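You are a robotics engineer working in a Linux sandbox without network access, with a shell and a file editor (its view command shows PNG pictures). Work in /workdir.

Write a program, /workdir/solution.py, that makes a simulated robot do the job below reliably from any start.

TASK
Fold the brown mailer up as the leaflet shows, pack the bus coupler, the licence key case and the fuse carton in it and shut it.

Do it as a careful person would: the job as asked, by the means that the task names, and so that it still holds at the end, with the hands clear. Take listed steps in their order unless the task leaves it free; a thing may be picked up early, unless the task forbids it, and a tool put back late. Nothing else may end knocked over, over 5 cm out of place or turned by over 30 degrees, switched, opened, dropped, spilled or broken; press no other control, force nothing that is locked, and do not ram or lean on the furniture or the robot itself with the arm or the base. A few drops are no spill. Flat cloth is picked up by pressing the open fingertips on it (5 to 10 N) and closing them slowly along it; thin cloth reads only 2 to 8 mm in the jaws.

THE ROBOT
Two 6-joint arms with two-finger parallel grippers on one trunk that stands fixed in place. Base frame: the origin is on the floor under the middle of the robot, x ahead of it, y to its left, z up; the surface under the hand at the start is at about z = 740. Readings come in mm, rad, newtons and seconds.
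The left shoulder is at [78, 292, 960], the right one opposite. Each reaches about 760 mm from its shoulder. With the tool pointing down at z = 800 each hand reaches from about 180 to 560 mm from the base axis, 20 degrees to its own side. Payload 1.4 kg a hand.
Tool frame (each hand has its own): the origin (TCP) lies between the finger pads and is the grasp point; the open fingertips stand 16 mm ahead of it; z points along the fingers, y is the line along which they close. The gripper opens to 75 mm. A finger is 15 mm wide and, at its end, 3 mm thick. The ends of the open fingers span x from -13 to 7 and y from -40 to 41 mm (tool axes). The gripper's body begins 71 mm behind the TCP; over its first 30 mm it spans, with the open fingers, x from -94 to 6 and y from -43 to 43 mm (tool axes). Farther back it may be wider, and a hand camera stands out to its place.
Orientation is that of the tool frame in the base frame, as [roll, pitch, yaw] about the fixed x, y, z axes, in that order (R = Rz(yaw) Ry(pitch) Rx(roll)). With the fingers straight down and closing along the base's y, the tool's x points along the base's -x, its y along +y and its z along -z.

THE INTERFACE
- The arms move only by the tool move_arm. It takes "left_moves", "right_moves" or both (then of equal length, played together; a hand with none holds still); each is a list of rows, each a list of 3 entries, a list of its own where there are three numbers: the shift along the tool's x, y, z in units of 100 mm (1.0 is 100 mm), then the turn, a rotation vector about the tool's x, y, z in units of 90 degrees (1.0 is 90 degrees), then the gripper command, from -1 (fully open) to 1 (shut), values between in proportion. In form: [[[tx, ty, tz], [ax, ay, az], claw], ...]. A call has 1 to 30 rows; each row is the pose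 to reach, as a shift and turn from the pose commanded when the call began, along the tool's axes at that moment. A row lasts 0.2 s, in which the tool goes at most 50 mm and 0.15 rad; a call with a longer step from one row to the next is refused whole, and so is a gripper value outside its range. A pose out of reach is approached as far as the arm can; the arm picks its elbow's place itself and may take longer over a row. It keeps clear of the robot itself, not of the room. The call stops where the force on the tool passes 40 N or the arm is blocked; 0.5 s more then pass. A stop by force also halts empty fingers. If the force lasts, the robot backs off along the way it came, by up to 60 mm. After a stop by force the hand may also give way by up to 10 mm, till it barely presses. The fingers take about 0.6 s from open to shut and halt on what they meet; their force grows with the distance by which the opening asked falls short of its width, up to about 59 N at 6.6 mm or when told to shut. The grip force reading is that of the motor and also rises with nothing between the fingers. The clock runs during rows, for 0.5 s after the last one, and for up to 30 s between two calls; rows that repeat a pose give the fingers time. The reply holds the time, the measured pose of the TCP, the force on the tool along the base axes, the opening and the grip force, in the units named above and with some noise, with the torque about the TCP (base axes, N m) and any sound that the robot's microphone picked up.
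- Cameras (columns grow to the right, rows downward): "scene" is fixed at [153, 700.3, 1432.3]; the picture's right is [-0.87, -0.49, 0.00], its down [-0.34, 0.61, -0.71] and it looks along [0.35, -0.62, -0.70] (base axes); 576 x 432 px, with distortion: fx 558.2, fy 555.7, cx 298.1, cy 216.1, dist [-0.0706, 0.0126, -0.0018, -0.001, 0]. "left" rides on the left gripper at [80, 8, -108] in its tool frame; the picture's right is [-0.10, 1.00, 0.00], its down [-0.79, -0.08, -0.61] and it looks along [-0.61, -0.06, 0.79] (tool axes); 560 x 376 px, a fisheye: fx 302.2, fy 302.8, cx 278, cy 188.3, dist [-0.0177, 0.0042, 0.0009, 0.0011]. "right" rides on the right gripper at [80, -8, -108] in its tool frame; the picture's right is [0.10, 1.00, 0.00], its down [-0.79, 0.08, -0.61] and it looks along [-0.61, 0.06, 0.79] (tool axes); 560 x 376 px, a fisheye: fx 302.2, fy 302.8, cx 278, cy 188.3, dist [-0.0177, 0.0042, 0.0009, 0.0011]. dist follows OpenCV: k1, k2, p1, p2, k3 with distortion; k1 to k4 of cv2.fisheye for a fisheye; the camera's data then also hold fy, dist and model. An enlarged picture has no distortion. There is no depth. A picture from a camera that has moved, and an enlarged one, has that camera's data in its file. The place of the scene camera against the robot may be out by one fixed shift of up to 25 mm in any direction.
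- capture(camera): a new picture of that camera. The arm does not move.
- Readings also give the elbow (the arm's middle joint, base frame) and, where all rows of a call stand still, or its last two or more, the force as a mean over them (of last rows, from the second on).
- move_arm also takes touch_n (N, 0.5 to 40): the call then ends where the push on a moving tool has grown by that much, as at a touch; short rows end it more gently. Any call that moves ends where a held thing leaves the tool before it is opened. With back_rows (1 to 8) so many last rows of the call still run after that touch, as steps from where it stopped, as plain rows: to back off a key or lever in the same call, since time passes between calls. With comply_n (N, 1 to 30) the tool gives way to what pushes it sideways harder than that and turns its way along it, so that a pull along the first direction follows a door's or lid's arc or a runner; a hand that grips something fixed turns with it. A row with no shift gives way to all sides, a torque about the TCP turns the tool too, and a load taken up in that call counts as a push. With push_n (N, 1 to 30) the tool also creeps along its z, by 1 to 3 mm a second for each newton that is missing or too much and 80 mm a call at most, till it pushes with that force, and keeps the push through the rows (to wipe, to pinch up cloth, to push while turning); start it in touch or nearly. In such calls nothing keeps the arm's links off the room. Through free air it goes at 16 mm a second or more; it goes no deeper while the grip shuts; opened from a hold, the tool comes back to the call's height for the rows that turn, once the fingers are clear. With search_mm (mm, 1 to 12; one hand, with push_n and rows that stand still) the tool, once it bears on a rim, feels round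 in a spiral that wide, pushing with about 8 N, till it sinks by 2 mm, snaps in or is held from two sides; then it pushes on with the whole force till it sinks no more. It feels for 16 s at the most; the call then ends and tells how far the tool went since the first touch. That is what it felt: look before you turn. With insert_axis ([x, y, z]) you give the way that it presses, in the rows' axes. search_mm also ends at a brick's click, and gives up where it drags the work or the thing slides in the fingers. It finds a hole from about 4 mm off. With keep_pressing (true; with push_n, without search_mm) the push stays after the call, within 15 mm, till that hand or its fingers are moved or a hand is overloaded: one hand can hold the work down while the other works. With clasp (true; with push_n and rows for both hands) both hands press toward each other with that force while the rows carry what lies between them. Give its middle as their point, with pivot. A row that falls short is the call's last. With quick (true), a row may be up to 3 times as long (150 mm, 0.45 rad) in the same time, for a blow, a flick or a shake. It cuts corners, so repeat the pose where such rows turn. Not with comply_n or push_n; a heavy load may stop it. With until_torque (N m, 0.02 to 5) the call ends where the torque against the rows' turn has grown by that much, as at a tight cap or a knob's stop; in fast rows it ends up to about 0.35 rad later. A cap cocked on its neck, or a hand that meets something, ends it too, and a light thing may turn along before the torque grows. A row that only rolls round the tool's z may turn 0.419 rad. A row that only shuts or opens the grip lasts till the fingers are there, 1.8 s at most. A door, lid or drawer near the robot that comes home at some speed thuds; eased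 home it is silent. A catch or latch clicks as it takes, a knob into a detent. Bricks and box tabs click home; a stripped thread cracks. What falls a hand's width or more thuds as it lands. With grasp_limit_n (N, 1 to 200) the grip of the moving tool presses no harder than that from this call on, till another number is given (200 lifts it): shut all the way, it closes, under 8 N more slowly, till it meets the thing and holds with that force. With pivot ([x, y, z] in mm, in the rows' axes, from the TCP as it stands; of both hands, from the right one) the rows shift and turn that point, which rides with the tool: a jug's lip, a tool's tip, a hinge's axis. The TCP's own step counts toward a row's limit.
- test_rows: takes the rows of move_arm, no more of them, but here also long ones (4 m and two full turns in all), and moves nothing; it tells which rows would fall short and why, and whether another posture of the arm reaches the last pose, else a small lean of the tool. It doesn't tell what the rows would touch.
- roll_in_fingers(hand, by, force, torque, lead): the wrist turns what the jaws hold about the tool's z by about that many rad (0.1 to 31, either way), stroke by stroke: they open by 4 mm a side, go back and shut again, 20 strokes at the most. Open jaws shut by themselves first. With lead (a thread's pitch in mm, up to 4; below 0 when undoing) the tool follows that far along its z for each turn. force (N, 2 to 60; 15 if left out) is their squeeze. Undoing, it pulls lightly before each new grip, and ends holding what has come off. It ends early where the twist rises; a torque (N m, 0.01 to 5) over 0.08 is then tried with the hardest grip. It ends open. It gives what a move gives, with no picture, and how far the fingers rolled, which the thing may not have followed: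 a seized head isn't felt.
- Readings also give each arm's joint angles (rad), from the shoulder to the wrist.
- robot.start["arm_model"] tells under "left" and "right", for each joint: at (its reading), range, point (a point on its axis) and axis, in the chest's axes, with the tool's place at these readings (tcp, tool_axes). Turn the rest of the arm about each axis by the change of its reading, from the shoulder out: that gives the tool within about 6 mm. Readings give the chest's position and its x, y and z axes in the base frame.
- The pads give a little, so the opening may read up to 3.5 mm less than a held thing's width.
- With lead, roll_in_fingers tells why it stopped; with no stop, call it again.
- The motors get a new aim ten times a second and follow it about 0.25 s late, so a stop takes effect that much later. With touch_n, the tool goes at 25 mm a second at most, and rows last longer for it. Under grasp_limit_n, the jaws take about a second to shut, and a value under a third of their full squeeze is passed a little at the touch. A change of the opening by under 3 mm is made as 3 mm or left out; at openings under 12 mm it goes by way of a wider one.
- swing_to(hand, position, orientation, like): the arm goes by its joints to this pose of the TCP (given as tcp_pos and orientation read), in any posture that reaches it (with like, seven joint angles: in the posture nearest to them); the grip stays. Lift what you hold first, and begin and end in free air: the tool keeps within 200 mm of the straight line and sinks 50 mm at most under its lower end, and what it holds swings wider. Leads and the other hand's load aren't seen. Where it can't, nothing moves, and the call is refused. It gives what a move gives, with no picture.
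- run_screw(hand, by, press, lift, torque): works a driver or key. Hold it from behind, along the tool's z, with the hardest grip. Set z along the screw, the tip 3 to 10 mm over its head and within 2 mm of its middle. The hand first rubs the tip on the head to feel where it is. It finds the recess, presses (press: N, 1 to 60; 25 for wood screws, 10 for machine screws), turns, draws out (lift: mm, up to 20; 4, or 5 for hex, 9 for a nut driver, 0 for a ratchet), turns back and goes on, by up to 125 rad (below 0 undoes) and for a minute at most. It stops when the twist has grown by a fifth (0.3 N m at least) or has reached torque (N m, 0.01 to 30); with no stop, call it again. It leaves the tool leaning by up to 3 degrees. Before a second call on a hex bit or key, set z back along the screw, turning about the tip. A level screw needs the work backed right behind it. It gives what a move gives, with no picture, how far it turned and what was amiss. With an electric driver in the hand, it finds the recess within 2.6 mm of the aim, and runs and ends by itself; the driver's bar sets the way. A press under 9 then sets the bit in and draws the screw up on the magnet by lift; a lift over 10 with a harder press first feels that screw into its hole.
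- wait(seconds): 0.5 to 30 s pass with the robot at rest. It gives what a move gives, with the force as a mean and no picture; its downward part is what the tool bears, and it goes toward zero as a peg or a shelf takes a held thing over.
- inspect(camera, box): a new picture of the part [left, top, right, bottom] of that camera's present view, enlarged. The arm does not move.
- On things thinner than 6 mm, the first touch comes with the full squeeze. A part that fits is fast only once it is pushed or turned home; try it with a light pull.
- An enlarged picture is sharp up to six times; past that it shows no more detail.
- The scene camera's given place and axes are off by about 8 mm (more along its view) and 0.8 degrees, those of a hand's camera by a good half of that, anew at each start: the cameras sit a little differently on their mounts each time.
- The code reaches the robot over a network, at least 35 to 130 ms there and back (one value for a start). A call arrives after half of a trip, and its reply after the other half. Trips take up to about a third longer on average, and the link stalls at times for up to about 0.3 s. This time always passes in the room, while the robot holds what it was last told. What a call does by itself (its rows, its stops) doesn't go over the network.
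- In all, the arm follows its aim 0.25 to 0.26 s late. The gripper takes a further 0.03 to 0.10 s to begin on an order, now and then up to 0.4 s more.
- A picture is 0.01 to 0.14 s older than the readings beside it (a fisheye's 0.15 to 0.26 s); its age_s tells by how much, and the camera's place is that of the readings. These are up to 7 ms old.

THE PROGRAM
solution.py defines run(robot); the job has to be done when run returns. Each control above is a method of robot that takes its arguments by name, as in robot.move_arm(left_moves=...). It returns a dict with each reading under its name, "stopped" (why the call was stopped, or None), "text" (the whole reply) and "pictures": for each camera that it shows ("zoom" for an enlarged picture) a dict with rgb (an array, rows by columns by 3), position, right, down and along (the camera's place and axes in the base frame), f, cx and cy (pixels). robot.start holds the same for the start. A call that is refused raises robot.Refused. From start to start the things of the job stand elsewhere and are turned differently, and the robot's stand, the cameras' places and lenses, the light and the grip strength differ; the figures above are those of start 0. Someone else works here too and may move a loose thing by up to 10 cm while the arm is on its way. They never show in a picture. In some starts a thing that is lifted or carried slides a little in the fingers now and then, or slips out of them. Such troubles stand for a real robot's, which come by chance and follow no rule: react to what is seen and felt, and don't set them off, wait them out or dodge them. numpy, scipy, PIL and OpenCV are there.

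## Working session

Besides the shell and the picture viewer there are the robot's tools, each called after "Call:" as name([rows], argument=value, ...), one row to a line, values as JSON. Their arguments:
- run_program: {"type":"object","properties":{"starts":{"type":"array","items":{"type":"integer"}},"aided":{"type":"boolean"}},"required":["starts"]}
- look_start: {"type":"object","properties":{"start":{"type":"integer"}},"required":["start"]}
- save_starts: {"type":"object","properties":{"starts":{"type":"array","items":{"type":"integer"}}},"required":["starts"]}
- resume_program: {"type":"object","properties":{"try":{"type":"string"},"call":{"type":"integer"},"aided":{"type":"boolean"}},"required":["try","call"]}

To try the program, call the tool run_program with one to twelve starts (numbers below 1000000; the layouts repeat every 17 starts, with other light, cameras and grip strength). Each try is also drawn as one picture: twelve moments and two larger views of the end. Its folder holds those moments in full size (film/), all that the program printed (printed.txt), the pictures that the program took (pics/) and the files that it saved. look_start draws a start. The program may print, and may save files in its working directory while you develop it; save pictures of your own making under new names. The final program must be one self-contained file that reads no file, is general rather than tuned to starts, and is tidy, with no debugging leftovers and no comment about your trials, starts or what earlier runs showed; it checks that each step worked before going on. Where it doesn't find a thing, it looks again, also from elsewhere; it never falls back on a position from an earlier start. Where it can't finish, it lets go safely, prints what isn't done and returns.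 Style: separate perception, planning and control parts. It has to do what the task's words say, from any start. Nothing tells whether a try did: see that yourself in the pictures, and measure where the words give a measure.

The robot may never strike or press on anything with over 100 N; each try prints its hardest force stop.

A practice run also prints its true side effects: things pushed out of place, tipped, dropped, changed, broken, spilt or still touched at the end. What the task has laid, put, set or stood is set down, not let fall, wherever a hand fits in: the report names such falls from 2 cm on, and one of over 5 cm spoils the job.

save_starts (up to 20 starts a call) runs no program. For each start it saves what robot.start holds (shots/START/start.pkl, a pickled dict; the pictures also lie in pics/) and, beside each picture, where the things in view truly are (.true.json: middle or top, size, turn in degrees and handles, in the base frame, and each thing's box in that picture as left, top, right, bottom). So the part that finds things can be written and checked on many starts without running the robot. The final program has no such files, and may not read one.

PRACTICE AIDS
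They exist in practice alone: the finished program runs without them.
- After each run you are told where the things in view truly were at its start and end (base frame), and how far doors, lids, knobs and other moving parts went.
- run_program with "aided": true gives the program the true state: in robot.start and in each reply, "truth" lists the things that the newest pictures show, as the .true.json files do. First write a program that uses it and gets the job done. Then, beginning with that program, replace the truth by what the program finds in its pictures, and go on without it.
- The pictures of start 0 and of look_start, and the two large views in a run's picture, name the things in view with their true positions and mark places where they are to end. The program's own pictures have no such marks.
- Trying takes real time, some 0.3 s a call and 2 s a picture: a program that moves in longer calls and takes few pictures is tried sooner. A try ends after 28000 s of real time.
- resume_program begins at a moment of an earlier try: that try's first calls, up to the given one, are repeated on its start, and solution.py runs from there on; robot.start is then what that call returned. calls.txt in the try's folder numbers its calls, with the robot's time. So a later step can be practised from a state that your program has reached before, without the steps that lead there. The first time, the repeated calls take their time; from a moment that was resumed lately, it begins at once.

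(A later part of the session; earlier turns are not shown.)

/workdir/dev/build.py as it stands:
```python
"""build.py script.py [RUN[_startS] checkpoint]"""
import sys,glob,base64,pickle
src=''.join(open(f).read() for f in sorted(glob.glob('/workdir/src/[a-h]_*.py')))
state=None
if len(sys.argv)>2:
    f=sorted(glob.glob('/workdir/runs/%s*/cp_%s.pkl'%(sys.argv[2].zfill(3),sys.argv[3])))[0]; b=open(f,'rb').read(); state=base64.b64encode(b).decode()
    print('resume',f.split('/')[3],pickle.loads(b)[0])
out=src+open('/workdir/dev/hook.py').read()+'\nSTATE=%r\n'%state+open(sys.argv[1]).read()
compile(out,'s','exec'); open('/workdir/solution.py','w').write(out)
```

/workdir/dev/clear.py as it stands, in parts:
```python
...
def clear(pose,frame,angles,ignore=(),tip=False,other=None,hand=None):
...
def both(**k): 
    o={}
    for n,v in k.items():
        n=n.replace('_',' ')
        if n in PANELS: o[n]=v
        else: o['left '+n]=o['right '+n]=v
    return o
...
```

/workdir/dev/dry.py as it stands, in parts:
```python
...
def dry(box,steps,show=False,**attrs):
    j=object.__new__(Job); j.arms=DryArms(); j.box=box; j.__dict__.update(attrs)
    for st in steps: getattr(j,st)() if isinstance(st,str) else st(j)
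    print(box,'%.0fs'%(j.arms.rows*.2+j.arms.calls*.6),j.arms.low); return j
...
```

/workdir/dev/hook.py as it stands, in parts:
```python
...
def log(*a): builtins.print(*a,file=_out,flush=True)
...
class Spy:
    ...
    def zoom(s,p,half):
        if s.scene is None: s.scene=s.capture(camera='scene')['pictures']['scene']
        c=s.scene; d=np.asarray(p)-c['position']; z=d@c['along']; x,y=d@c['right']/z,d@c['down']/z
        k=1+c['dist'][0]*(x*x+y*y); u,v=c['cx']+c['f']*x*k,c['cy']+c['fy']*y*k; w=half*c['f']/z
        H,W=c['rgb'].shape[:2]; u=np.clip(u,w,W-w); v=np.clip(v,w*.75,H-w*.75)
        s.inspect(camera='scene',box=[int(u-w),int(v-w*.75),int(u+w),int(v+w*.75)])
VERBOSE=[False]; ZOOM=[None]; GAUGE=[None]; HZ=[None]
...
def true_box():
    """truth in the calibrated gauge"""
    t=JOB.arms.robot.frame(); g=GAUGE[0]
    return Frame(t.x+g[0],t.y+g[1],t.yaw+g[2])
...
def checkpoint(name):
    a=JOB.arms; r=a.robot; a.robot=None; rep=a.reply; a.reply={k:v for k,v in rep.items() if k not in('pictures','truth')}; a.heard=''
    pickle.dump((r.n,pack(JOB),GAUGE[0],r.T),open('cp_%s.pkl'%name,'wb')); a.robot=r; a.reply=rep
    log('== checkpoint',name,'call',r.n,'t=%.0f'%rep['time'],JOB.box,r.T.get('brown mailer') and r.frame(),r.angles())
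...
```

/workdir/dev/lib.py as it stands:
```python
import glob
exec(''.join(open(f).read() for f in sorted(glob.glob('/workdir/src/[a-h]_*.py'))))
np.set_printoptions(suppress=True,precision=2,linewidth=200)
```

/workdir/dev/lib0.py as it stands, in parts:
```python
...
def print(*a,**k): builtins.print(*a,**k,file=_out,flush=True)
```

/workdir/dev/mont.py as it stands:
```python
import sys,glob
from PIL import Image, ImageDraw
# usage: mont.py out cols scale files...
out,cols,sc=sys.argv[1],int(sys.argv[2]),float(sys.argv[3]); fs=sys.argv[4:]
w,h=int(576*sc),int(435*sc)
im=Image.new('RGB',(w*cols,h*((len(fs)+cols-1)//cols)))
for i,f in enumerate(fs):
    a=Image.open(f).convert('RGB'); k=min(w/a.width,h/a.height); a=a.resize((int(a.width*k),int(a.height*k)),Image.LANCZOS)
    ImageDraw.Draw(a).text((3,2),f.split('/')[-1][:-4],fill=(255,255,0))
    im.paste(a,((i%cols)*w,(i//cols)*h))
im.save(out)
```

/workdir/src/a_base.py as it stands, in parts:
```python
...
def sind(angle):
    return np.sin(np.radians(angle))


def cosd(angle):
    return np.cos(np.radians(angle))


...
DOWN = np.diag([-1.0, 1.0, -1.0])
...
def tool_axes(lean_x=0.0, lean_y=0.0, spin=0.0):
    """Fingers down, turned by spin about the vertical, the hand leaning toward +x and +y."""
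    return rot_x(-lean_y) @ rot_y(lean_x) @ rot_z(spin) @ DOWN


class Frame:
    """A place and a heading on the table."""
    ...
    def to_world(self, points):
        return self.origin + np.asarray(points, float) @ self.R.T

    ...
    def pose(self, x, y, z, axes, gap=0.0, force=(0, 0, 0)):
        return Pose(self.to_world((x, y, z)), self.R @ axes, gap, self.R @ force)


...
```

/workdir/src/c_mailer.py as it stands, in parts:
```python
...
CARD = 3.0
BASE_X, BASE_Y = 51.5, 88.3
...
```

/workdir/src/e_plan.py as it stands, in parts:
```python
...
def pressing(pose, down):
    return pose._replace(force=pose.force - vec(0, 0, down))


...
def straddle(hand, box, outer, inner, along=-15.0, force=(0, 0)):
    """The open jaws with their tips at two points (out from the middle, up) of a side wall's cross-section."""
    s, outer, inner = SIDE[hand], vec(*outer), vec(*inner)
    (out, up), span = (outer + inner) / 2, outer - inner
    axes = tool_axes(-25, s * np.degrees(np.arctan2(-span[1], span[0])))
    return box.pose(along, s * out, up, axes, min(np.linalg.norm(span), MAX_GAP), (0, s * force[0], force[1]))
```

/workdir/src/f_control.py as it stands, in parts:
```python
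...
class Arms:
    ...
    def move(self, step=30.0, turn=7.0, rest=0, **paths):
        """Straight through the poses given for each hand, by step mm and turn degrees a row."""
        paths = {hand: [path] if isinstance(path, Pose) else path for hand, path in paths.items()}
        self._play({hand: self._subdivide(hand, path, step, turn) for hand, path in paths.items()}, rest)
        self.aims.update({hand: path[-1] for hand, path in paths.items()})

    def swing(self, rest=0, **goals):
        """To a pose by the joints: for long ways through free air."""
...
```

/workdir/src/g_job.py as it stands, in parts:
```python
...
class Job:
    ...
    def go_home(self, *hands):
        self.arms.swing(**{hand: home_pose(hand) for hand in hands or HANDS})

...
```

Call:
resume_program(try="048_start4", call=209, aided=true)

```text
start 4: the program ran to its end; ended at 584 s after 26 calls; force stops 0; side effects: parcel box left side is still touched; parcel box left inner is still touched; picture: runs/049_start4/film.png
truly, at the start (base frame, mm): brown mailer middle [416.0, 20.0, 741.0], turned -101.0 degrees; bus coupler middle [386.0, -275.0, 748.0], turned 7.0 degrees; brown mailer inside top [420.0, 19.0, 743.0], turned -101.0 degrees; licence key case middle [608.0, -228.0, 748.0], turned -155.0 degrees; fuse carton middle [596.0, 397.0, 748.0], turned 22.0 degrees; brown mailer right front ear middle [311.0, -70.0, 741.0], turned to -0.0 degrees (shut 90.0, open 0.0); brown mailer right wall top middle [385.0, -140.0, 741.0], turned to -0.0 degrees (shut 90.0, open 0.0); brown mailer right inner wall middle [378.0, -177.0, 741.0], turned to -0.0 degrees (shut 90.0, open 0.0); brown mailer right outer wall middle [392.0, -102.0, 741.0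], turned to -0.0 degrees (shut 90.0, open 0.0); brown mailer left front ear middle [353.0, 142.0, 741.0], turned to -0.0 degrees (shut 90.0, open 0.0); brown mailer front wall middle [331.0, 36.0, 741.0], turned to 0.0 degrees (shut 90.0, open 0.0); brown mailer right back ear middle [479.0, -102.0, 741.0], turned to 0.0 degrees (shut 90.0, open 0.0); brown mailer left outer wall middle [440.0, 141.0, 741.0], turned to -0.0 degrees (shut 90.0, open 0.0); brown mailer left wall top middle [447.0, 180.0, 741.0], turned to -0.0 degrees (shut 90.0, open 0.0); brown mailer back wall middle [502.0, 3.0, 741.0], turned to -0.0 degrees (shut 90.0, open 0.0); brown mailer left inner wall middle [454.0, 217.0, 741.0], turned to -0.0 degrees (shut 90.0, open 0.0)
truly, at the end (base frame, mm): brown mailer middle [405.0, 1.0, 742.0], turned -90.0 degrees; bus coupler middle [386.0, -275.0, 748.0], turned 7.0 degrees; brown mailer inside top [409.0, 1.0, 743.0], turned -90.0 degrees; licence key case middle [608.0, -228.0, 748.0], turned -155.0 degrees; fuse carton middle [596.0, 397.0, 748.0], turned 22.0 degrees; brown mailer left inner wall middle [405.0, 81.0, 780.0], turned to 107.6 degrees (shut 90.0, open 0.0); brown mailer left outer wall middle [405.0, 89.0, 777.0], turned to 90.2 degrees (shut 90.0, open 0.0); brown mailer left front ear middle [363.0, 86.0, 781.0], turned to 89.8 degrees (shut 90.0, open 0.0); brown mailer left wall top middle [405.0, 86.0, 814.0], turned to 68.9 degrees (shut 90.0, open 0.0); brown mailer front wall middle [341.0, 1.0, 774.0], turned to 69.4 degrees (shut 90.0, open 0.0); brown mailer right front ear middle [363.0, -87.0, 781.0], turned to 82.3 degrees (shut 90.0, open 0.0); brown mailer left back ear middle [451.0, 86.0, 782.0], turned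 to 89.8 degrees (shut 90.0, open 0.0); brown mailer right back ear middle [453.0, -90.0, 782.0], turned to 74.3 degrees (shut 90.0, open 0.0); brown mailer back wall middle [473.0, 1.0, 773.0], turned to 63.3 degrees (shut 90.0, open 0.0); brown mailer right outer wall middle [406.0, -123.0, 742.0], turned to 0.1 degrees (shut 90.0, open 0.0); brown mailer right wall top middle [406.0, -162.0, 742.0], turned to -0.0 degrees (shut 90.0, open 0.0)
truly, parts that move: brown mailer right front ear turns from 90 (shut) to 0 (open) degrees: -0 at the start, -0 to 144.2 on the way, 82.3 at the end; brown mailer right wall top turns from 90 (shut) to 0 (open) degrees: -0 at the start, -0 to -0 on the way, -0 at the end; brown mailer right inner wall turns from 90 (shut) to 0 (open) degrees: -0 at the start, -0 to -0 on the way, -0 at the end; brown mailer right outer wall turns from 90 (shut) to 0 (open) degrees: -0 at the start, -0 to 0.8 on the way, 0.1 at the end; brown mailer left front ear turns from 90 (shut) to 0 (open) degrees: -0 at the start, -0 to 140.4 on the way, 89.8 at the end; brown mailer front wall turns from 90 (shut) to 0 (open) degrees: 0 at the start, 0 to 89.1 on the way, 69.4 at the end; brown mailer right back ear turns from 90 (shut) to 0 (open) degrees: 0 at the start, -7 to 130.9 on the way, 74.3 at the end; brown mailer left outer wall turns from 90 (shut) to 0 (open) degrees: -0 at the start, -0 to 96 on the way, 90.2 at the end
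```

```bash
cd /workdir; d=$(ls -d runs/* | tail -1); echo $d; cat $d/out.txt; python3 dev/mont.py tmp/m.png 4 0.6 $d/pics/*zoom.png
```

```text
runs/049_start4
210 r [-23 -29   8] d[-2 -1 -5] F[-0.9 -0.8  2.9] | B=63 F=72 lbe=75 lfe=80 rbe=74 rfe=82 | [4 0 1] 1
211 r [ -49 -149  161] d[1 1 1] F[ 0.2  0.  -0.2] | B=63 F=72 lfe=80 rbe=74 rfe=82 | [4 0 1] 1
212 r [ -49 -149  161] d[1 1 1] F[ 0.2  0.1 -0.2] | B=63 F=72 lfe=80 rbe=74 rfe=82 | [4 0 1] 1
213 r [-18 -36  14] d[-3 -1 -1] F[-0.2 -0.1  0. ] | B=63 F=72 lbe=75 lfe=80 rbe=74 rfe=82 | [4 0 1] 1
214 r [-22 -36   1] d[-7 -1 -2] F[  1.    1.  -20.3] | B=63 F=72 lbe=75 lfe=80 rbe=74 rfe=82 | [4 0 1] 1
215 l [-24 247 101] d[1 0 1] F[-0.1 -0.  -0.3] | B=63 F=72 lbe=75 lfe=80 rbe=74 rfe=82 | [4 0 1] 1
216 l [-26 246  12] d[-1  1  0] F[-0.1  0.  -0. ] | B=63 F=72 lbe=75 lfe=80 rbe=74 rfe=82 | [4 0 1] 1
217 l [-22 245   0] d[3 1 1] F[-0.5 -0.3 -5.3] | B=63 F=72 lbe=75 lfe=80 rbe=74 rfe=82 | [4 0 1] 1
218 l [-23 235   0] d[2 1 0] F[ 0.1 -3.4 -6.4] | B=63 F=72 lbe=75 lfe=80 rbe=74 rfe=82 | [4 0 1] 1
219 l [-30 222  47] d[-5 -6 -1] F[-2.1  1.1  1.1] | B=63 F=72 lbe=75 lfe=80 liw=7 low=13 lwt=8 rbe=74 rfe=82 | [4 0 1] 1
220 l [-25  92 114] d[0 0 1] F[-0.1 -0.8 -0.4] | B=63 F=72 lbe=86 lfe=87 liw=6 low=84 lwt=7 rbe=74 rfe=82 | [4 0 1] 1
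== checkpoint up call 220 t=572 (401.1, 1.6, -0.6 deg) (405.0, 2.0, 0.0 deg) B=63 F=72 lbe=86 lfe=87 liw=6 low=84 lwt=7 rbe=74 rfe=82
221 l [-17  72  83] d[-2 -4  5] F[ 0.5 -0.8 -1.9] g73/73 | B=63 F=72 lbe=101 lfe=106 liw=13 low=95 lwt=16 rbe=74 rfe=82 | [4 0 1] 1
224 l [-17  64  74] d[-2 -3  2] F[ 0.4 -1.4 -2.1] g70/70 | B=63 F=72 lbe=103 lfe=109 liw=14 low=96 lwt=41 rbe=74 rfe=82 | [4 0 1] 1
226 l [-16  62  63] d[-1 -1  1] F[ 0.6 -1.  -2.8] g64/66 | B=63 F=71 lbe=101 lfe=106 liw=14 low=95 lwt=69 rbe=74 rfe=82 | [4 0 1] 1
228 l [-16  64  52] d[-1 -1  2] F[ 0.5 -0.  -3.2] g54/54 | B=63 F=70 lbe=96 lfe=102 liw=33 low=93 lwt=78 rbe=74 rfe=82 | [4 0 1] 1
230 l [-14  68  41] d[ 1 -3  5] F[ 1.  -0.  -4.4] g41/39 | B=63 F=70 lbe=92 lfe=96 liw=58 low=91 lwt=80 rbe=74 rfe=82 | [4 0 1] 1
232 l [-13  77  34] d[ 2 -1  7] F[ 1.2 -0.9 -5. ] g25/24 | B=63 F=70 lbe=89 lfe=91 liw=82 low=90 lwt=80 rbe=74 rfe=82 | [ 4 -1  1] 1
234 l [-12  83  34] d[3 0 9] F[0. 0. 0.] g13/12 | B=63 F=69 lbe=90 lfe=90 liw=108 low=90 lwt=69 rbe=74 rfe=82 | [ 4 -1  2] 1 stopped in row 1 (left hand): the held thing left the tool; the commanded pose is now the measured one
^^^^^^^^^^^^^^^^^^^^^^^
  File "solution.py", line 1021, in spy_move
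    WANT.update({h:(k[h] if isinstance(k[h],Pose) else k[h][-1]) for h in HANDS if h in k}); return _move(self,*a,**k)
                                                                                                    ~~~~~^^^^^^^^^^^^^
  File "solution.py", line 677, in move
    self._play({hand: self._subdivide(hand, path, step, turn) for hand, path in paths.items()}, rest)
    ~~~~~~~~~~^^^^^^^^^^^^^^^^^^^^^^^^^^^^^^^^^^^^^^^^^^^^^^^^^^^^^^^^^^^^^^^^^^^^^^^^^^^^^^^^^^^^^^^
  File "solution.py", line 1026, in spy_play
    try: _play(self,rows,rest,**o)
         ~~~~~^^^^^^^^^^^^^^^^^^^^
  File "solution.py", line 733, in _play
    raise Stopped(self.reply["stopped"] or "a pose was out of reach")
<run_path>.Stopped: stopped in row 1 (left hand): the held thing left the tool; the commanded pose is now the measured one
```

View /workdir/tmp/m.png

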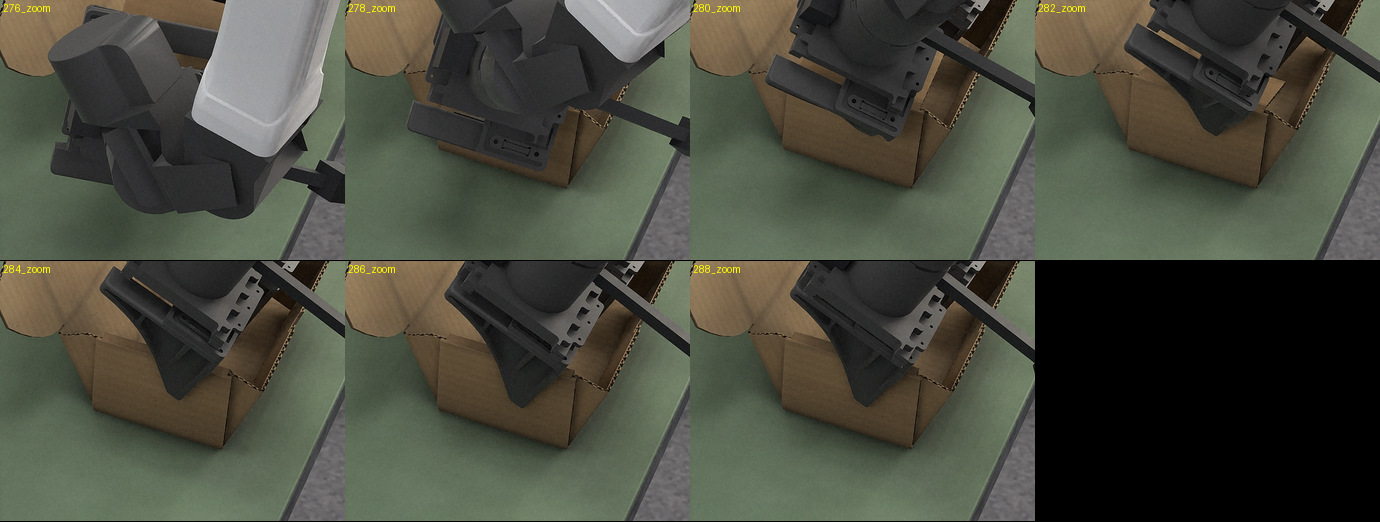

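```bash
cd /workdir; cat > dev/s2.py <<'EOF'
def script(job,spy):
    VERBOSE[0]=True; arms=job.arms; job.box=true_box(); hand='left'
    def go(pose,**k):
        for _ in range(3):
            try: return arms.move(**k,**{hand:pose})
            except Stopped as e: log('stop',e)
    path=[((93, 45), (60, 110), (-2, -1)), ((92, 47), (42, 96), (-2, -1.5)),
                                    ((92, 48), (34, 76), (-1, -2)), ((91, 45), (38, 56), (0, -2)),
                                    ((91, 36), (50, 36), (0, -2)), ((91, 25), (66, 25), (0, -3))]
    go([straddle(hand,job.box,o,i,force=f) for o,i,f in path],step=8,turn=5); checkpoint('half')
    for g in (18,14,10,7,4):
        go(straddle(hand,job.box,(85+g/2,25),(85-g/2,25),force=(0,-1)),rest=3); log(arms.reply['left_grip_force'])
    log(arms.reply['text'])
    go(straddle('left',job.box,(99,25),(71,25)),rest=3)
    go(straddle('left',job.box,(99,110),(71,110)))
    job.go_home('left'); spy.zoom(job.box.to_world((0,40,40)),130); checkpoint('left')
EOF
cd dev; python3 build.py s2.py 49 up
```

```text
resume 049_start4 220
```

Call:
resume_program(try="049_start4", call=220, aided=true)

```text
start 4: the program ran to its end; ended at 593 s after 12 calls; force stops 0; side effects: none; picture: runs/050_start4/film.png
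truly, at the start (base frame, mm): brown mailer middle [416.0, 20.0, 741.0], turned -101.0 degrees; bus coupler middle [386.0, -275.0, 748.0], turned 7.0 degrees; brown mailer inside top [420.0, 19.0, 743.0], turned -101.0 degrees; licence key case middle [608.0, -228.0, 748.0], turned -155.0 degrees; fuse carton middle [596.0, 397.0, 748.0], turned 22.0 degrees; brown mailer right front ear middle [311.0, -70.0, 741.0], turned to -0.0 degrees (shut 90.0, open 0.0); brown mailer right wall top middle [385.0, -140.0, 741.0], turned to -0.0 degrees (shut 90.0, open 0.0); brown mailer right inner wall middle [378.0, -177.0, 741.0], turned to -0.0 degrees (shut 90.0, open 0.0); brown mailer right outer wall middle [392.0, -102.0, 741.0], turned to -0.0 degrees (shut 90.0, open 0.0); brown mailer left front ear middle [353.0, 142.0, 741.0], turned to -0.0 degrees (shut 90.0, open 0.0); brown mailer front wall middle [331.0, 36.0, 741.0], turned to 0.0 degrees (shut 90.0, open 0.0); brown mailer right back ear middle [479.0, -102.0, 741.0], turned to 0.0 degrees (shut 90.0, open 0.0); brown mailer left outer wall middle [440.0, 141.0, 741.0], turned to -0.0 degrees (shut 90.0, open 0.0); brown mailer left wall top middle [447.0, 180.0, 741.0], turned to -0.0 degrees (shut 90.0, open 0.0); brown mailer back wall middle [502.0, 3.0, 741.0], turned to -0.0 degrees (shut 90.0, open 0.0); brown mailer left inner wall middle [454.0, 217.0, 741.0], turned to -0.0 degrees (shut 90.0, open 0.0)
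truly, at the end (base frame, mm): brown mailer middle [403.0, 9.0, 741.0], turned -91.0 degrees; bus coupler middle [386.0, -275.0, 748.0], turned 7.0 degrees; licence key case middle [608.0, -228.0, 748.0], turned -155.0 degrees; fuse carton middle [596.0, 397.0, 748.0], turned 22.0 degrees; brown mailer right front ear middle [359.0, -78.0, 781.0], turned to 82.2 degrees (shut 90.0, open 0.0); brown mailer front wall middle [339.0, 11.0, 775.0], turned to 70.0 degrees (shut 90.0, open 0.0); brown mailer right back ear middle [447.0, -83.0, 782.0], turned to 74.2 degrees (shut 90.0, open 0.0); brown mailer right outer wall middle [400.0, -115.0, 742.0], turned to 0.4 degrees (shut 90.0, open 0.0); brown mailer back wall middle [470.0, 8.0, 774.0], turned to 64.0 degrees (shut 90.0, open 0.0); brown mailer right wall top middle [399.0, -154.0, 742.0], turned to 0.0 degrees (shut 90.0, open 0.0); brown mailer left front ear middle [363.0, 99.0, 781.0], turned to 80.3 degrees (shut 90.0, open 0.0); brown mailer left back ear middle [451.0, 99.0, 782.0], turned to 74.8 degrees (shut 90.0, open 0.0); brown mailer left outer wall middle [405.0, 121.0, 768.0], turned to 49.0 degrees (shut 90.0, open 0.0); brown mailer left inner wall middle [405.0, 112.0, 816.0], turned to 64.7 degrees (shut 90.0, open 0.0); brown mailer lid middle [506.0, 7.0, 851.0], turned to 1.4 degrees (shut 90.0, open 0.0); brown mailer right inner wall middle [398.0, -192.0, 742.0], turned to 0.0 degrees (shut 90.0, open 0.0)
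truly, parts that move: brown mailer right front ear turns from 90 (shut) to 0 (open) degrees: -0 at the start, -0 to 82.4 on the way, 82.2 at the end; brown mailer right wall top turns from 90 (shut) to 0 (open) degrees: -0 at the start, -0 to -0 on the way, 0 at the end; brown mailer right inner wall turns from 90 (shut) to 0 (open) degrees: -0 at the start, -0 to -0 on the way, 0 at the end; brown mailer right outer wall turns from 90 (shut) to 0 (open) degrees: -0 at the start, -0 to 0.4 on the way, 0.4 at the end; brown mailer left front ear turns from 90 (shut) to 0 (open) degrees: -0 at the start, -0 to 90.6 on the way, 80.3 at the end; brown mailer front wall turns from 90 (shut) to 0 (open) degrees: 0 at the start, 0 to 72 on the way, 70 at the end; brown mailer right back ear turns from 90 (shut) to 0 (open) degrees: 0 at the start, 0 to 74.3 on the way, 74.2 at the end; brown mailer left outer wall turns from 90 (shut) to 0 (open) degrees: -0 at the start, -0 to 90 on the way, 49 at the end
```

```bash
cd /workdir; d=$(ls -d runs/* | tail -1); echo $d; cat $d/out.txt; cp $d/pics/*zoom.png tmp/m.png
```

```text
runs/050_start4
221 l [-16  79  26] d[-1  0  1] F[ 0.3 -0.1 -3.9] g25/25 | B=63 F=70 lbe=89 lfe=89 liw=88 low=89 lwt=77 rbe=74 rfe=82 | [4 0 1] 1
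== checkpoint half call 221 t=578 (401.1, 1.6, -0.6 deg) (405.0, 2.0, 0.0 deg) B=63 F=70 lbe=89 lfe=89 liw=88 low=89 lwt=77 rbe=74 rfe=82
222 l [-16  82  26] d[-1 -3  1] F[ 0.2  0.2 -1.3] g18/18 | B=63 F=70 lbe=89 lfe=89 liw=94 low=89 lwt=77 rbe=74 rfe=82 | [4 0 1] 1
1.6
223 l [-16  83  25] d[-1 -2  0] F[ 0.1  0.1 -1.2] g14/14 | B=63 F=70 lbe=90 lfe=91 liw=104 low=90 lwt=70 rbe=74 rfe=82 | [4 0 1] 1
4.8
224 l [-16  85  25] d[-1  0  0] F[0. 0. 0.] g10/10 | B=63 F=70 lbe=89 lfe=89 liw=110 low=90 lwt=69 rbe=74 rfe=82 | [4 0 2] 1 stopped in row 3 (left hand): the held thing left the tool; the commanded pose is now the measured one
stop stopped in row 3 (left hand): the held thing left the tool; the commanded pose is now the measured one
225 l [-16  85  25] d[-1  0  0] F[ 0.1  0.1 -1.1] g10/10 | B=63 F=70 lbe=89 lfe=89 liw=110 low=90 lwt=69 rbe=74 rfe=82 | [4 0 1] 1
1.2
226 l [-16  85  25] d[-1  0  0] F[ 0.1  0.1 -1.1] g7/8 | B=63 F=70 lbe=89 lfe=89 liw=111 low=90 lwt=69 rbe=74 rfe=82 | [ 3 -1  2] 1
30.9
227 l [-16  85  25] d[-1  0  0] F[ 0.1  0.1 -1.1] g4/8 | B=63 F=70 lbe=89 lfe=89 liw=111 low=90 lwt=69 rbe=74 rfe=82 | [ 3 -1  2] 1
41.5
time: 587.0
left_tcp_pos: [383.9, 86.6, 779.4]
left_orientation: [-3.114, 0.414, -3.14]
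left_force: [1.0, -1.1, 1.0]
left_mean force: [0.09, -0.37, 1.33]
left_moment: [0.03, 0.06, 0.02]
left_gripper_width: 8.5
left_grip_force: 41.5
left_joint angles: [0.611, 0.52, 0.0, 2.032, 0.229, 1.78, 0.569]
left_elbow: [184.1, 213.1, 1189.0]
right_tcp_pos: [381.1, -25.0, 767.5]
right_orientation: [2.874, 0.437, 3.032]
right_force: [-0.3, -0.3, 1.7]
right_mean force: [-0.21, -0.31, 0.71]
right_moment: [0.07, -0.04, -0.03]
right_gripper_width: 0.0
right_grip_force: 44.8
right_joint angles: [0.682, 0.578, 0.0, 2.053, 0.014, 1.676, 0.705]
right_elbow: [188.1, -196.0, 1181.1]
left joints allow a turn about the tool's z of: [0.175, -1.396]
chest position: [0.1, -0.1, 959.9]
chest axes: [[1.0, 0.0, 0.0], [0.0, 1.0, 0.0], [0.0, 0.0, 1.0]]
228 l [-15  85  25] d[0 0 0] F[-0.2  0.3  0.4] g28/28 | B=63 F=70 lbe=89 lfe=89 liw=98 low=89 lwt=64 rbe=74 rfe=82 | [2 7 2] -1
229 l [-17  87 107] d[-2  2 -3] F[-0.6  0.3  1.2] g28/27 | B=64 F=70 lbe=75 lfe=80 liw=65 low=49 lwt=42 rbe=74 rfe=82 | [2 7 1] -0
230 l [-145  326  234] d[-1 -1 -1] F[0.2 0.  1.1] | B=64 F=70 lbe=75 lfe=80 liw=65 low=49 rbe=74 rfe=82 | [2 7 1] -0
== checkpoint left call 232 t=592 (401.1, 1.6, -0.6 deg) (403.0, 9.0, -1.0 deg) B=64 F=70 lbe=75 lfe=80 liw=65 low=49 rbe=74 rfe=82
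```

View /workdir/tmp/m.png

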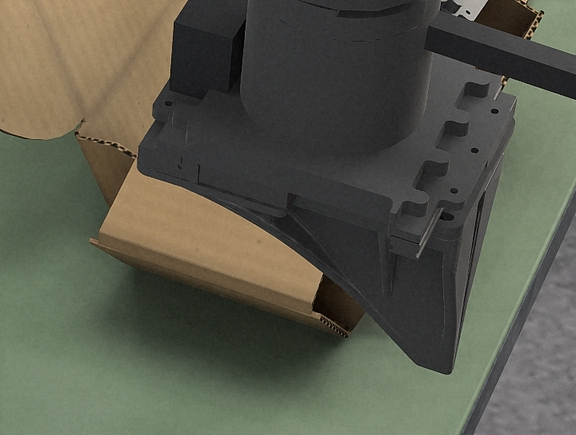

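```bash
cd /workdir
cat > dev/s2.py <<'EOF'
def script(job,spy):
    VERBOSE[0]=True; arms=job.arms; job.box=true_box(); hand='left'
    def go(pose,**k):
        for _ in range(3):
            try: return arms.move(**k,**{hand:pose})
            except Stopped as e: log('stop',e)
    def P(x,z,g,lean,down=0): return job.box.pose(x,85,z,tool_axes(lean),g,(0,0,-down))
    go([P(0,25,27,-25),P(15,30,26,-40)],step=5,turn=4)
    go(P(15,30,19,-40))
    for z,d in((20,2),(12,3),(8,6),(8,12)):
        go(P(15,z,19,-40,d),step=5)
    spy.zoom(job.box.to_world((0,60,50)),110)
    for g in (15,11,7):
        go(P(15,8,g,-40,12),rest=3); log(arms.reply['left_grip_force'])
    go(P(15,8,12,-40,12),rest=3)
    go(P(15,8,12,-40,24),rest=3,step=5)
    go(P(15,8,7,-40,24),rest=3,step=5)
    spy.zoom(job.box.to_world((0,60,50)),110)
    go(P(15,20,7,-40),step=8); go(P(15,20,30,-40),rest=3)
    checkpoint('left')
EOF
cd dev; python3 build.py s2.py 50 half
```

```text
resume 050_start4 221
```

Call:
resume_program(try="050_start4", call=221, aided=true)

```text
start 4: the program ran to its end; ended at 610 s after 18 calls; force stops 0; side effects: parcel box is still touched; picture: runs/051_start4/film.png
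truly, at the start (base frame, mm): brown mailer middle [416.0, 20.0, 741.0], turned -101.0 degrees; bus coupler middle [386.0, -275.0, 748.0], turned 7.0 degrees; brown mailer inside top [420.0, 19.0, 743.0], turned -101.0 degrees; licence key case middle [608.0, -228.0, 748.0], turned -155.0 degrees; fuse carton middle [596.0, 397.0, 748.0], turned 22.0 degrees; brown mailer right front ear middle [311.0, -70.0, 741.0], turned to -0.0 degrees (shut 90.0, open 0.0); brown mailer right wall top middle [385.0, -140.0, 741.0], turned to -0.0 degrees (shut 90.0, open 0.0); brown mailer right inner wall middle [378.0, -177.0, 741.0], turned to -0.0 degrees (shut 90.0, open 0.0); brown mailer right outer wall middle [392.0, -102.0, 741.0], turned to -0.0 degrees (shut 90.0, open 0.0); brown mailer left front ear middle [353.0, 142.0, 741.0], turned to -0.0 degrees (shut 90.0, open 0.0); brown mailer front wall middle [331.0, 36.0, 741.0], turned to 0.0 degrees (shut 90.0, open 0.0); brown mailer right back ear middle [479.0, -102.0, 741.0], turned to 0.0 degrees (shut 90.0, open 0.0); brown mailer left outer wall middle [440.0, 141.0, 741.0], turned to -0.0 degrees (shut 90.0, open 0.0); brown mailer left wall top middle [447.0, 180.0, 741.0], turned to -0.0 degrees (shut 90.0, open 0.0); brown mailer back wall middle [502.0, 3.0, 741.0], turned to -0.0 degrees (shut 90.0, open 0.0); brown mailer left inner wall middle [454.0, 217.0, 741.0], turned to -0.0 degrees (shut 90.0, open 0.0)
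truly, at the end (base frame, mm): brown mailer middle [405.0, 1.0, 741.0], turned -90.0 degrees; bus coupler middle [386.0, -275.0, 748.0], turned 7.0 degrees; licence key case middle [608.0, -228.0, 748.0], turned -155.0 degrees; fuse carton middle [596.0, 397.0, 748.0], turned 22.0 degrees; brown mailer left outer wall middle [405.0, 89.0, 777.0], turned to 89.3 degrees (shut 90.0, open 0.0); brown mailer left inner wall middle [405.0, 82.0, 779.0], turned to 96.8 degrees (shut 90.0, open 0.0); brown mailer left wall top middle [405.0, 86.0, 813.0], turned to 82.6 degrees (shut 90.0, open 0.0); brown mailer left back ear middle [452.0, 85.0, 782.0], turned to 89.1 degrees (shut 90.0, open 0.0); brown mailer left front ear middle [363.0, 86.0, 782.0], turned to 89.2 degrees (shut 90.0, open 0.0); brown mailer front wall middle [340.0, 1.0, 774.0], turned to 68.5 degrees (shut 90.0, open 0.0); brown mailer right front ear middle [361.0, -87.0, 781.0], turned to 82.2 degrees (shut 90.0, open 0.0); brown mailer right back ear middle [451.0, -91.0, 782.0], turned to 74.1 degrees (shut 90.0, open 0.0); brown mailer back wall middle [472.0, 0.0, 773.0], turned to 63.4 degrees (shut 90.0, open 0.0); brown mailer right outer wall middle [404.0, -123.0, 742.0], turned to 0.1 degrees (shut 90.0, open 0.0); brown mailer left lid wing middle [510.0, 103.0, 849.0], turned to 0.0 degrees (shut 90.0, open 0.0); brown mailer right wall top middle [404.0, -162.0, 742.0], turned to -0.0 degrees (shut 90.0, open 0.0)
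truly, parts that move: brown mailer right front ear turns from 90 (shut) to 0 (open) degrees: -0 at the start, -0 to 82.4 on the way, 82.2 at the end; brown mailer right wall top turns from 90 (shut) to 0 (open) degrees: -0 at the start, -0 to -0 on the way, -0 at the end; brown mailer right inner wall turns from 90 (shut) to 0 (open) degrees: -0 at the start, -0 to -0 on the way, -0 at the end; brown mailer right outer wall turns from 90 (shut) to 0 (open) degrees: -0 at the start, -0.2 to 0.3 on the way, 0.1 at the end; brown mailer left front ear turns from 90 (shut) to 0 (open) degrees: -0 at the start, -0 to 90.9 on the way, 89.2 at the end; brown mailer front wall turns from 90 (shut) to 0 (open) degrees: 0 at the start, 0 to 72 on the way, 68.5 at the end; brown mailer right back ear turns from 90 (shut) to 0 (open) degrees: 0 at the start, 0 to 74.3 on the way, 74.1 at the end; brown mailer left outer wall turns from 90 (shut) to 0 (open) degrees: -0 at the start, -0 to 90.4 on the way, 89.3 at the end
```

```bash
cd /workdir; d=$(ls -d runs/* | tail -1); echo $d; cat $d/out.txt; python3 dev/mont.py tmp/m.png 2 1 $d/pics/*zoom.png
```

```text
runs/051_start4
222 l [13 78 29] d[-2 -7 -1] F[0.2 1.3 1. ] g26/28 | B=63 F=70 lbe=89 lfe=89 liw=88 low=89 lwt=72 rbe=74 rfe=82 | [4 0 1] 1
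223 l [13 83 28] d[-2 -2 -2] F[-0.1  0.7  0.9] g19/18 | B=63 F=70 lbe=89 lfe=89 liw=97 low=89 lwt=74 rbe=74 rfe=82 | [4 0 1] 1
224 l [13 82 21] d[-2 -3  1] F[ 1.3  0.3 -3.5] g19/18 | B=63 F=70 lbe=89 lfe=89 liw=98 low=89 lwt=74 rbe=74 rfe=82 | [4 0 1] 1
225 l [12 82 17] d[-3 -3  5] F[ 4.3 -0.5 -8.8] g19/18 | B=63 F=70 lbe=89 lfe=89 liw=98 low=89 lwt=74 rbe=74 rfe=82 | [4 0 1] 1
226 l [12 82 16] d[-3 -3  8] F[  6.3  -1.1 -14.9] g19/18 | B=63 F=70 lbe=89 lfe=89 liw=98 low=89 lwt=74 rbe=74 rfe=82 | [4 0 1] 1
227 l [11 83 15] d[-4 -2  7] F[  6.4  -1.  -20.7] g19/18 | B=63 F=70 lbe=89 lfe=89 liw=98 low=89 lwt=75 rbe=74 rfe=82 | [ 4 -1  1] 1
230 l [11 83 15] d[-4 -2  7] F[  6.4  -1.  -20.6] g15/16 | B=63 F=70 lbe=89 lfe=90 liw=100 low=90 lwt=73 rbe=74 rfe=82 | [ 4 -1  1] 1
13.1
231 l [14 83 19] d[-1 -2 11] F[0. 0. 0.] g11/8 | B=63 F=70 lbe=90 lfe=90 liw=111 low=90 lwt=69 rbe=74 rfe=82 | [ 6 -1  2] 1 tilt 1 stopped in row 3 (left hand): the held thing left the tool; the commanded pose is now the measured one
stop stopped in row 3 (left hand): the held thing left the tool; the commanded pose is now the measured one
232 l [11 83 15] d[-4 -2  7] F[  6.4  -1.2 -20.7] g11/12 | B=63 F=70 lbe=90 lfe=91 liw=108 low=90 lwt=69 rbe=74 rfe=82 | [5 0 1] 1
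9.1
233 l [11 83 15] d[-4 -2  7] F[  6.5  -1.2 -20.7] g7/9 | B=63 F=70 lbe=90 lfe=90 liw=109 low=90 lwt=71 rbe=74 rfe=82 | [ 5 -1  1] 1
21.5
234 l [12 83 15] d[-3 -2  7] F[  5.9  -1.1 -20. ] g12/12 | B=63 F=70 lbe=90 lfe=90 liw=104 low=90 lwt=75 rbe=74 rfe=82 | [ 5 -1  2] 1
235 l [ 3 86  5] d[-12   1  -3] F[  4.   -0.4 -28.7] g12/12 | B=63 F=69 lbe=89 lfe=89 liw=96 low=89 lwt=83 rbe=74 rfe=82 | [ 4 -2  2] -0 heard: click
236 l [ 3 87  5] d[-12   2  -3] F[  4.1  -0.4 -28.8] g7/9 | B=63 F=69 lbe=89 lfe=89 liw=97 low=89 lwt=83 rbe=74 rfe=82 | [ 4 -2  2] -0
238 l [12 83 17] d[-3 -2 -3] F[0.  1.  1.6] g7/9 | B=63 F=68 lbe=89 lfe=89 liw=97 low=89 lwt=84 rbe=74 rfe=82 | [ 4 -2  2] 1 tilt 1
239 l [12 84 17] d[-3 -1 -3] F[0.6 0.5 0.7] g30/30 | B=63 F=68 lbe=89 lfe=89 liw=97 low=89 lwt=83 rbe=74 rfe=82 | [ 4 -1  1] 1
== checkpoint left call 239 t=610 (401.1, 1.6, -0.6 deg) (405.0, 1.0, 0.0 deg) B=63 F=68 lbe=89 lfe=89 liw=97 low=89 lwt=83 rbe=74 rfe=82
```

View /workdir/tmp/m.png

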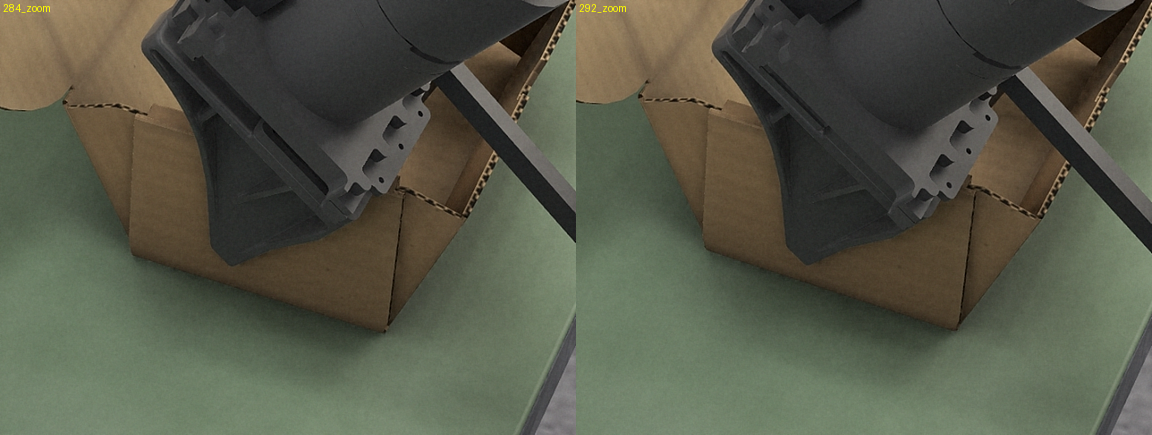

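```bash
cd /workdir
cat > dev/t1.py <<'EOF'
exec(open('/workdir/dev/dry.py').read())
b=Frame(402,0,0); hold=b.pose(-15,-35,3,tool_axes(-25,-10))
for B in (63,90):
  A=both(front=70,back=B,front_ear=88,back_ear=88); A.update({'left outer':90,'left top':90,'left inner':90})
  for r,y,lx,ly in ((55,70,-20,60),(45,70,-20,68),(40,65,-25,70),(60,60,-15,65),(60,60,-10,55)):
    p=b.pose(BASE_X+r*cosd(B)+9*sind(B),y,r*sind(B)-9*cosd(B),tool_axes(lx,ly)); print(B,r,y,lx,ly,clear(p,b,A,other=hold,hand='left'))
for F in (68,90):
  A['front']=F
  for r,y,lx,ly in ((58,50,-10,30),(58,40,-20,25),(58,50,-20,40)):
    p=b.pose(-(BASE_X+r*cosd(F)+9*sind(F)),y,r*sind(F)-9*cosd(F),tool_axes(lx,ly)); print(F,r,y,lx,ly,clear(p,b,A,other=hold,hand='left'))
  for r,y,lx,ly in ((58,40,-20,0),(58,40,-10,10)):
    p=b.pose(-(BASE_X+r*cosd(F)+9*sind(F)),y,r*sind(F)-9*cosd(F),tool_axes(lx,ly,-90)); print(F,'spin',r,y,lx,ly,clear(p,b,A,other=hold,hand='left'))
EOF
python3 dev/t1.py
```

```text
63 55 70 -20 60   -1 finger42-left wing table 46 | hands 119 tip-finger60 | reach 0.69 camx 369
63 45 70 -20 68   -1 finger15-back table 26 | hands 121 tip-finger54 | reach 0.58 camx 364
63 40 65 -25 70   -1 finger24-left back ear table 17 | hands 117 cam-body | reach 0.58 camx 355
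63 60 60 -15 65   -1 finger30-left back ear table 45 | hands 111 tip-finger60 | reach 0.57 camx 379
63 60 60 -10 55   -1 finger30-left wing table 52 | hands 111 tip-finger60 | reach 0.68 camx 388
90 55 70 -20 60   -1 finger21-left outer table 56 | hands 107 tip-finger60 | reach 0.70 camx 345
90 45 70 -20 68   -1 finger21-left outer table 35 | hands 110 tip-finger54 | reach 0.59 camx 345
90 40 65 -25 70   -1 finger30-left outer table 26 | hands 107 tip-finger54 | reach 0.53 camx 338
90 60 60 -15 65   -1 finger48-left wing table 56 | hands 97 tip-finger60 | reach 0.58 camx 353
90 60 60 -10 55   -1 finger21-lid table 63 | hands 97 tip-finger60 | reach 0.68 camx 362
68 58 50 -10 30   -1 finger15-front table 58 | hands 64 finger15-body | reach 0.77 camx 220
68 58 40 -20 25    1 finger18-front table 57 | hands 54 finger18-body | reach 0.68 camx 203
68 58 50 -20 40    1 finger21-front table 55 | hands 67 tip-body | reach 0.50 camx 203
68 spin 58 40 -20 0    4 finger15-front table 60 | hands 3 finger72-cam | reach 1.07 camx 278
68 spin 58 40 -10 10    1 finger15-front table 60 | hands 3 finger78-body | reach 1.05 camx 299
90 58 50 -10 30    3 finger21-front table 65 | hands 60 tip-body | reach 0.86 camx 241
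90 58 40 -20 25    1 finger12-front table 65 | hands 50 finger12-body | reach 0.77 camx 224
90 58 50 -20 40    1 finger12-front table 63 | hands 61 tip-body | reach 0.59 camx 224
90 spin 58 40 -20 0    8 finger12-front table 68 | hands 2 body-body | reach 1.03 camx 299
90 spin 58 40 -10 10    6 finger12-front table 68 | hands 1 body-body | reach 1.04 camx 320
```

```bash
cd /workdir; cat > dev/t1.py <<'EOF'
exec(open('/workdir/dev/dry.py').read())
b=Frame(402,0,0); hold=b.pose(-15,-35,3,tool_axes(-25,-10))
for B in (63,90):
  A=both(front=70,back=B,front_ear=88,back_ear=88); A.update({'left outer':90,'left top':90,'left inner':90})
  for r,y,lx,ly in ((50,70,0,65),(45,70,5,68),(50,70,10,60),(50,70,15,65)):
    p=b.pose(BASE_X+r*cosd(B)+11*sind(B),y,r*sind(B)-11*cosd(B),tool_axes(lx,ly)); print(B,r,y,lx,ly,clear(p,b,A,other=hold,hand='left'))
EOF
python3 dev/t1.py
cat > dev/s2.py <<'EOF'
def script(job,spy):
    VERBOSE[0]=True; arms=job.arms; job.box=b=true_box(); hand='left'
    def go(pose,**k): arms.move(**k,**{hand:pose})
    go(b.pose(0,85,110,tool_axes(-30),30))
    arms.move(right=pressing(b.pose(-15,-35,CARD,tool_axes(-25,-10)),22),step=10)
    def Fw(a,f): return b.pose(-(BASE_X+55*cosd(a)+10*sind(a)),45,55*sind(a)-10*cosd(a),tool_axes(-20,40),0,(f*sind(a),0,f*cosd(a)))
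    go([b.pose(-90,110,110,tool_axes(-20,40)),Fw(52,0)])
    for a,f in((68,0),(72,1.5),(78,2.5),(84,3),(90,3),(90,5),(90,7)): go(Fw(a,f),step=5)
    go([Fw(85,0),Fw(60,0)],step=6); go(b.pose(-90,130,130,tool_axes(-20,40)))
    def Bw(a,f,y=70): return b.pose(BASE_X+48*cosd(a)+10*sind(a),y,48*sind(a)-10*cosd(a),tool_axes(5,66),0,(-f*sind(a),0,f*cosd(a)))
    arms.swing(left=b.pose(0,220,100,tool_axes(-10,55))); go([Bw(55,0,170),Bw(52,0)])
    for a,f in((63,0),(68,1.5),(74,3),(80,4),(86,4),(90,4),(90,6),(90,8)): go(Bw(a,f),step=5)
    go([Bw(85,0),Bw(60,0)],step=6); go(Bw(60,0,190)); job.go_home('left')
    spy.zoom(job.box.to_world((0,30,50)),140)
    checkpoint('home')
EOF
cd dev; python3 build.py s2.py 51 left
```

```text
63 50 70 0 65   -1 body-left wing table 37 | hands 122 tip-finger60 | reach 0.42 camx 406
63 45 70 5 68    0 body-left wing table 25 | hands 124 tip-finger54 | reach 0.35 camx 415
63 50 70 10 60   -1 finger72-left wing table 37 | hands 123 tip-finger60 | reach 0.22 camx 429
63 50 70 15 65   -1 finger66-left wing table 26 | hands 123 tip-finger60 | reach -0.08 camx 441
90 50 70 0 65    3 finger18-left outer table 48 | hands 111 tip-finger54 | reach 0.42 camx 384
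90 45 70 5 68    4 finger18-left outer table 35 | hands 113 tip-finger54 | reach 0.35 camx 396
90 50 70 10 60    6 finger15-left outer table 47 | hands 111 tip-finger54 | reach 0.45 camx 407
90 50 70 15 65    7 finger12-back table 36 | hands 112 tip-finger54 | reach 0.14 camx 419
resume 051_start4 239
```

Call:
resume_program(try="051_start4", call=239, aided=true)

```text
start 4: the program ran to its end; ended at 617 s after 3 calls; force stops 1, the hardest at 40 N; side effects: parcel box is still touched; picture: runs/052_start4/film.png
truly, at the start (base frame, mm): brown mailer middle [416.0, 20.0, 741.0], turned -101.0 degrees; bus coupler middle [386.0, -275.0, 748.0], turned 7.0 degrees; brown mailer inside top [420.0, 19.0, 743.0], turned -101.0 degrees; licence key case middle [608.0, -228.0, 748.0], turned -155.0 degrees; fuse carton middle [596.0, 397.0, 748.0], turned 22.0 degrees; brown mailer right front ear middle [311.0, -70.0, 741.0], turned to -0.0 degrees (shut 90.0, open 0.0); brown mailer right wall top middle [385.0, -140.0, 741.0], turned to -0.0 degrees (shut 90.0, open 0.0); brown mailer right inner wall middle [378.0, -177.0, 741.0], turned to -0.0 degrees (shut 90.0, open 0.0); brown mailer right outer wall middle [392.0, -102.0, 741.0], turned to -0.0 degrees (shut 90.0, open 0.0); brown mailer left front ear middle [353.0, 142.0, 741.0], turned to -0.0 degrees (shut 90.0, open 0.0); brown mailer front wall middle [331.0, 36.0, 741.0], turned to 0.0 degrees (shut 90.0, open 0.0); brown mailer right back ear middle [479.0, -102.0, 741.0], turned to 0.0 degrees (shut 90.0, open 0.0); brown mailer left outer wall middle [440.0, 141.0, 741.0], turned to -0.0 degrees (shut 90.0, open 0.0); brown mailer left wall top middle [447.0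, 180.0, 741.0], turned to -0.0 degrees (shut 90.0, open 0.0); brown mailer back wall middle [502.0, 3.0, 741.0], turned to -0.0 degrees (shut 90.0, open 0.0); brown mailer left inner wall middle [454.0, 217.0, 741.0], turned to -0.0 degrees (shut 90.0, open 0.0)
truly, at the end (base frame, mm): brown mailer middle [406.0, 1.0, 741.0], turned -90.0 degrees; bus coupler middle [386.0, -275.0, 748.0], turned 7.0 degrees; licence key case middle [608.0, -228.0, 748.0], turned -155.0 degrees; fuse carton middle [596.0, 397.0, 748.0], turned 22.0 degrees; brown mailer front wall middle [342.0, 2.0, 774.0], turned to 68.5 degrees (shut 90.0, open 0.0); brown mailer right front ear middle [362.0, -86.0, 781.0], turned to 82.2 degrees (shut 90.0, open 0.0); brown mailer left front ear middle [364.0, 87.0, 782.0], turned to 89.2 degrees (shut 90.0, open 0.0); brown mailer right back ear middle [452.0, -90.0, 782.0], turned to 74.1 degrees (shut 90.0, open 0.0); brown mailer back wall middle [473.0, 1.0, 773.0], turned to 63.4 degrees (shut 90.0, open 0.0); brown mailer right outer wall middle [405.0, -123.0, 742.0], turned to 0.0 degrees (shut 90.0, open 0.0); brown mailer left wall top middle [407.0, 87.0, 813.0], turned to 82.6 degrees (shut 90.0, open 0.0); brown mailer left inner wall middle [407.0, 83.0, 779.0], turned to 96.8 degrees (shut 90.0, open 0.0); brown mailer left outer wall middle [407.0, 90.0, 777.0], turned to 89.3 degrees (shut 90.0, open 0.0); brown mailer right wall top middle [405.0, -162.0, 742.0], turned to -0.0 degrees (shut 90.0, open 0.0); brown mailer left back ear middle [453.0, 86.0, 782.0], turned to 89.1 degrees (shut 90.0, open 0.0); brown mailer lid middle [511.0, 0.0, 850.0], turned to 1.4 degrees (shut 90.0, open 0.0)
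truly, parts that move: brown mailer right front ear turns from 90 (shut) to 0 (open) degrees: -0 at the start, -0 to 82.4 on the way, 82.2 at the end; brown mailer right wall top turns from 90 (shut) to 0 (open) degrees: -0 at the start, -0 to -0 on the way, -0 at the end; brown mailer right inner wall turns from 90 (shut) to 0 (open) degrees: -0 at the start, -0 to -0 on the way, -0 at the end; brown mailer right outer wall turns from 90 (shut) to 0 (open) degrees: -0 at the start, -0.2 to 0.3 on the way, 0 at the end; brown mailer left front ear turns from 90 (shut) to 0 (open) degrees: -0 at the start, -0 to 90.9 on the way, 89.2 at the end; brown mailer front wall turns from 90 (shut) to 0 (open) degrees: 0 at the start, 0 to 72 on the way, 68.5 at the end; brown mailer right back ear turns from 90 (shut) to 0 (open) degrees: 0 at the start, 0 to 74.3 on the way, 74.1 at the end; brown mailer left outer wall turns from 90 (shut) to 0 (open) degrees: -0 at the start, -0 to 90.4 on the way, 89.3 at the end
```

```bash
cd /workdir; d=$(ls -d runs/* | tail -1); echo $d; cut -c1-150 $d/out.txt
```

```text
runs/052_start4
240 l [ -4  87 104] d[-4  2 -6] F[ 0. -0.  2.] g30/30 | B=63 F=68 lbe=89 lfe=89 liw=97 low=89 lwt=83 rbe=74 rfe=82 | [4 0 1] 1
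241 r [-23 -37  -1] d[-8 -2 -4] F[  0.6   0.7 -21.2] | B=63 F=68 lbe=89 lfe=89 liw=97 low=89 lwt=83 rbe=74 rfe=82 | [ 4 -1  1] 1
242 l [-98  58  47] d[-5 13 10] F[0. 0. 0.] | B=63 F=68 lbe=89 lfe=89 liw=97 low=89 lwt=83 rbe=74 rfe=82 | [5 0 1] 1 stopped in row 10 (left hand): th
n spy_move
    WANT.update({h:(k[h] if isinstance(k[h],Pose) else k[h][-1]) for h in HANDS if h in k}); return _move(self,*a,**k)
                                                                                                    ~~~~~^^^^^^^^^^^^^
  File "solution.py", line 677, in move
    self._play({hand: self._subdivide(hand, path, step, turn) for hand, path in paths.items()}, rest)
    ~~~~~~~~~~^^^^^^^^^^^^^^^^^^^^^^^^^^^^^^^^^^^^^^^^^^^^^^^^^^^^^^^^^^^^^^^^^^^^^^^^^^^^^^^^^^^^^^^
  File "solution.py", line 1026, in spy_play
    try: _play(self,rows,rest,**o)
         ~~~~~^^^^^^^^^^^^^^^^^^^^
  File "solution.py", line 733, in _play
    raise Stopped(self.reply["stopped"] or "a pose was out of reach")
<run_path>.Stopped: stopped in row 10 (left hand): the force on the tool passed its limit at 40 N (the readings are from after the stop); the commande
```

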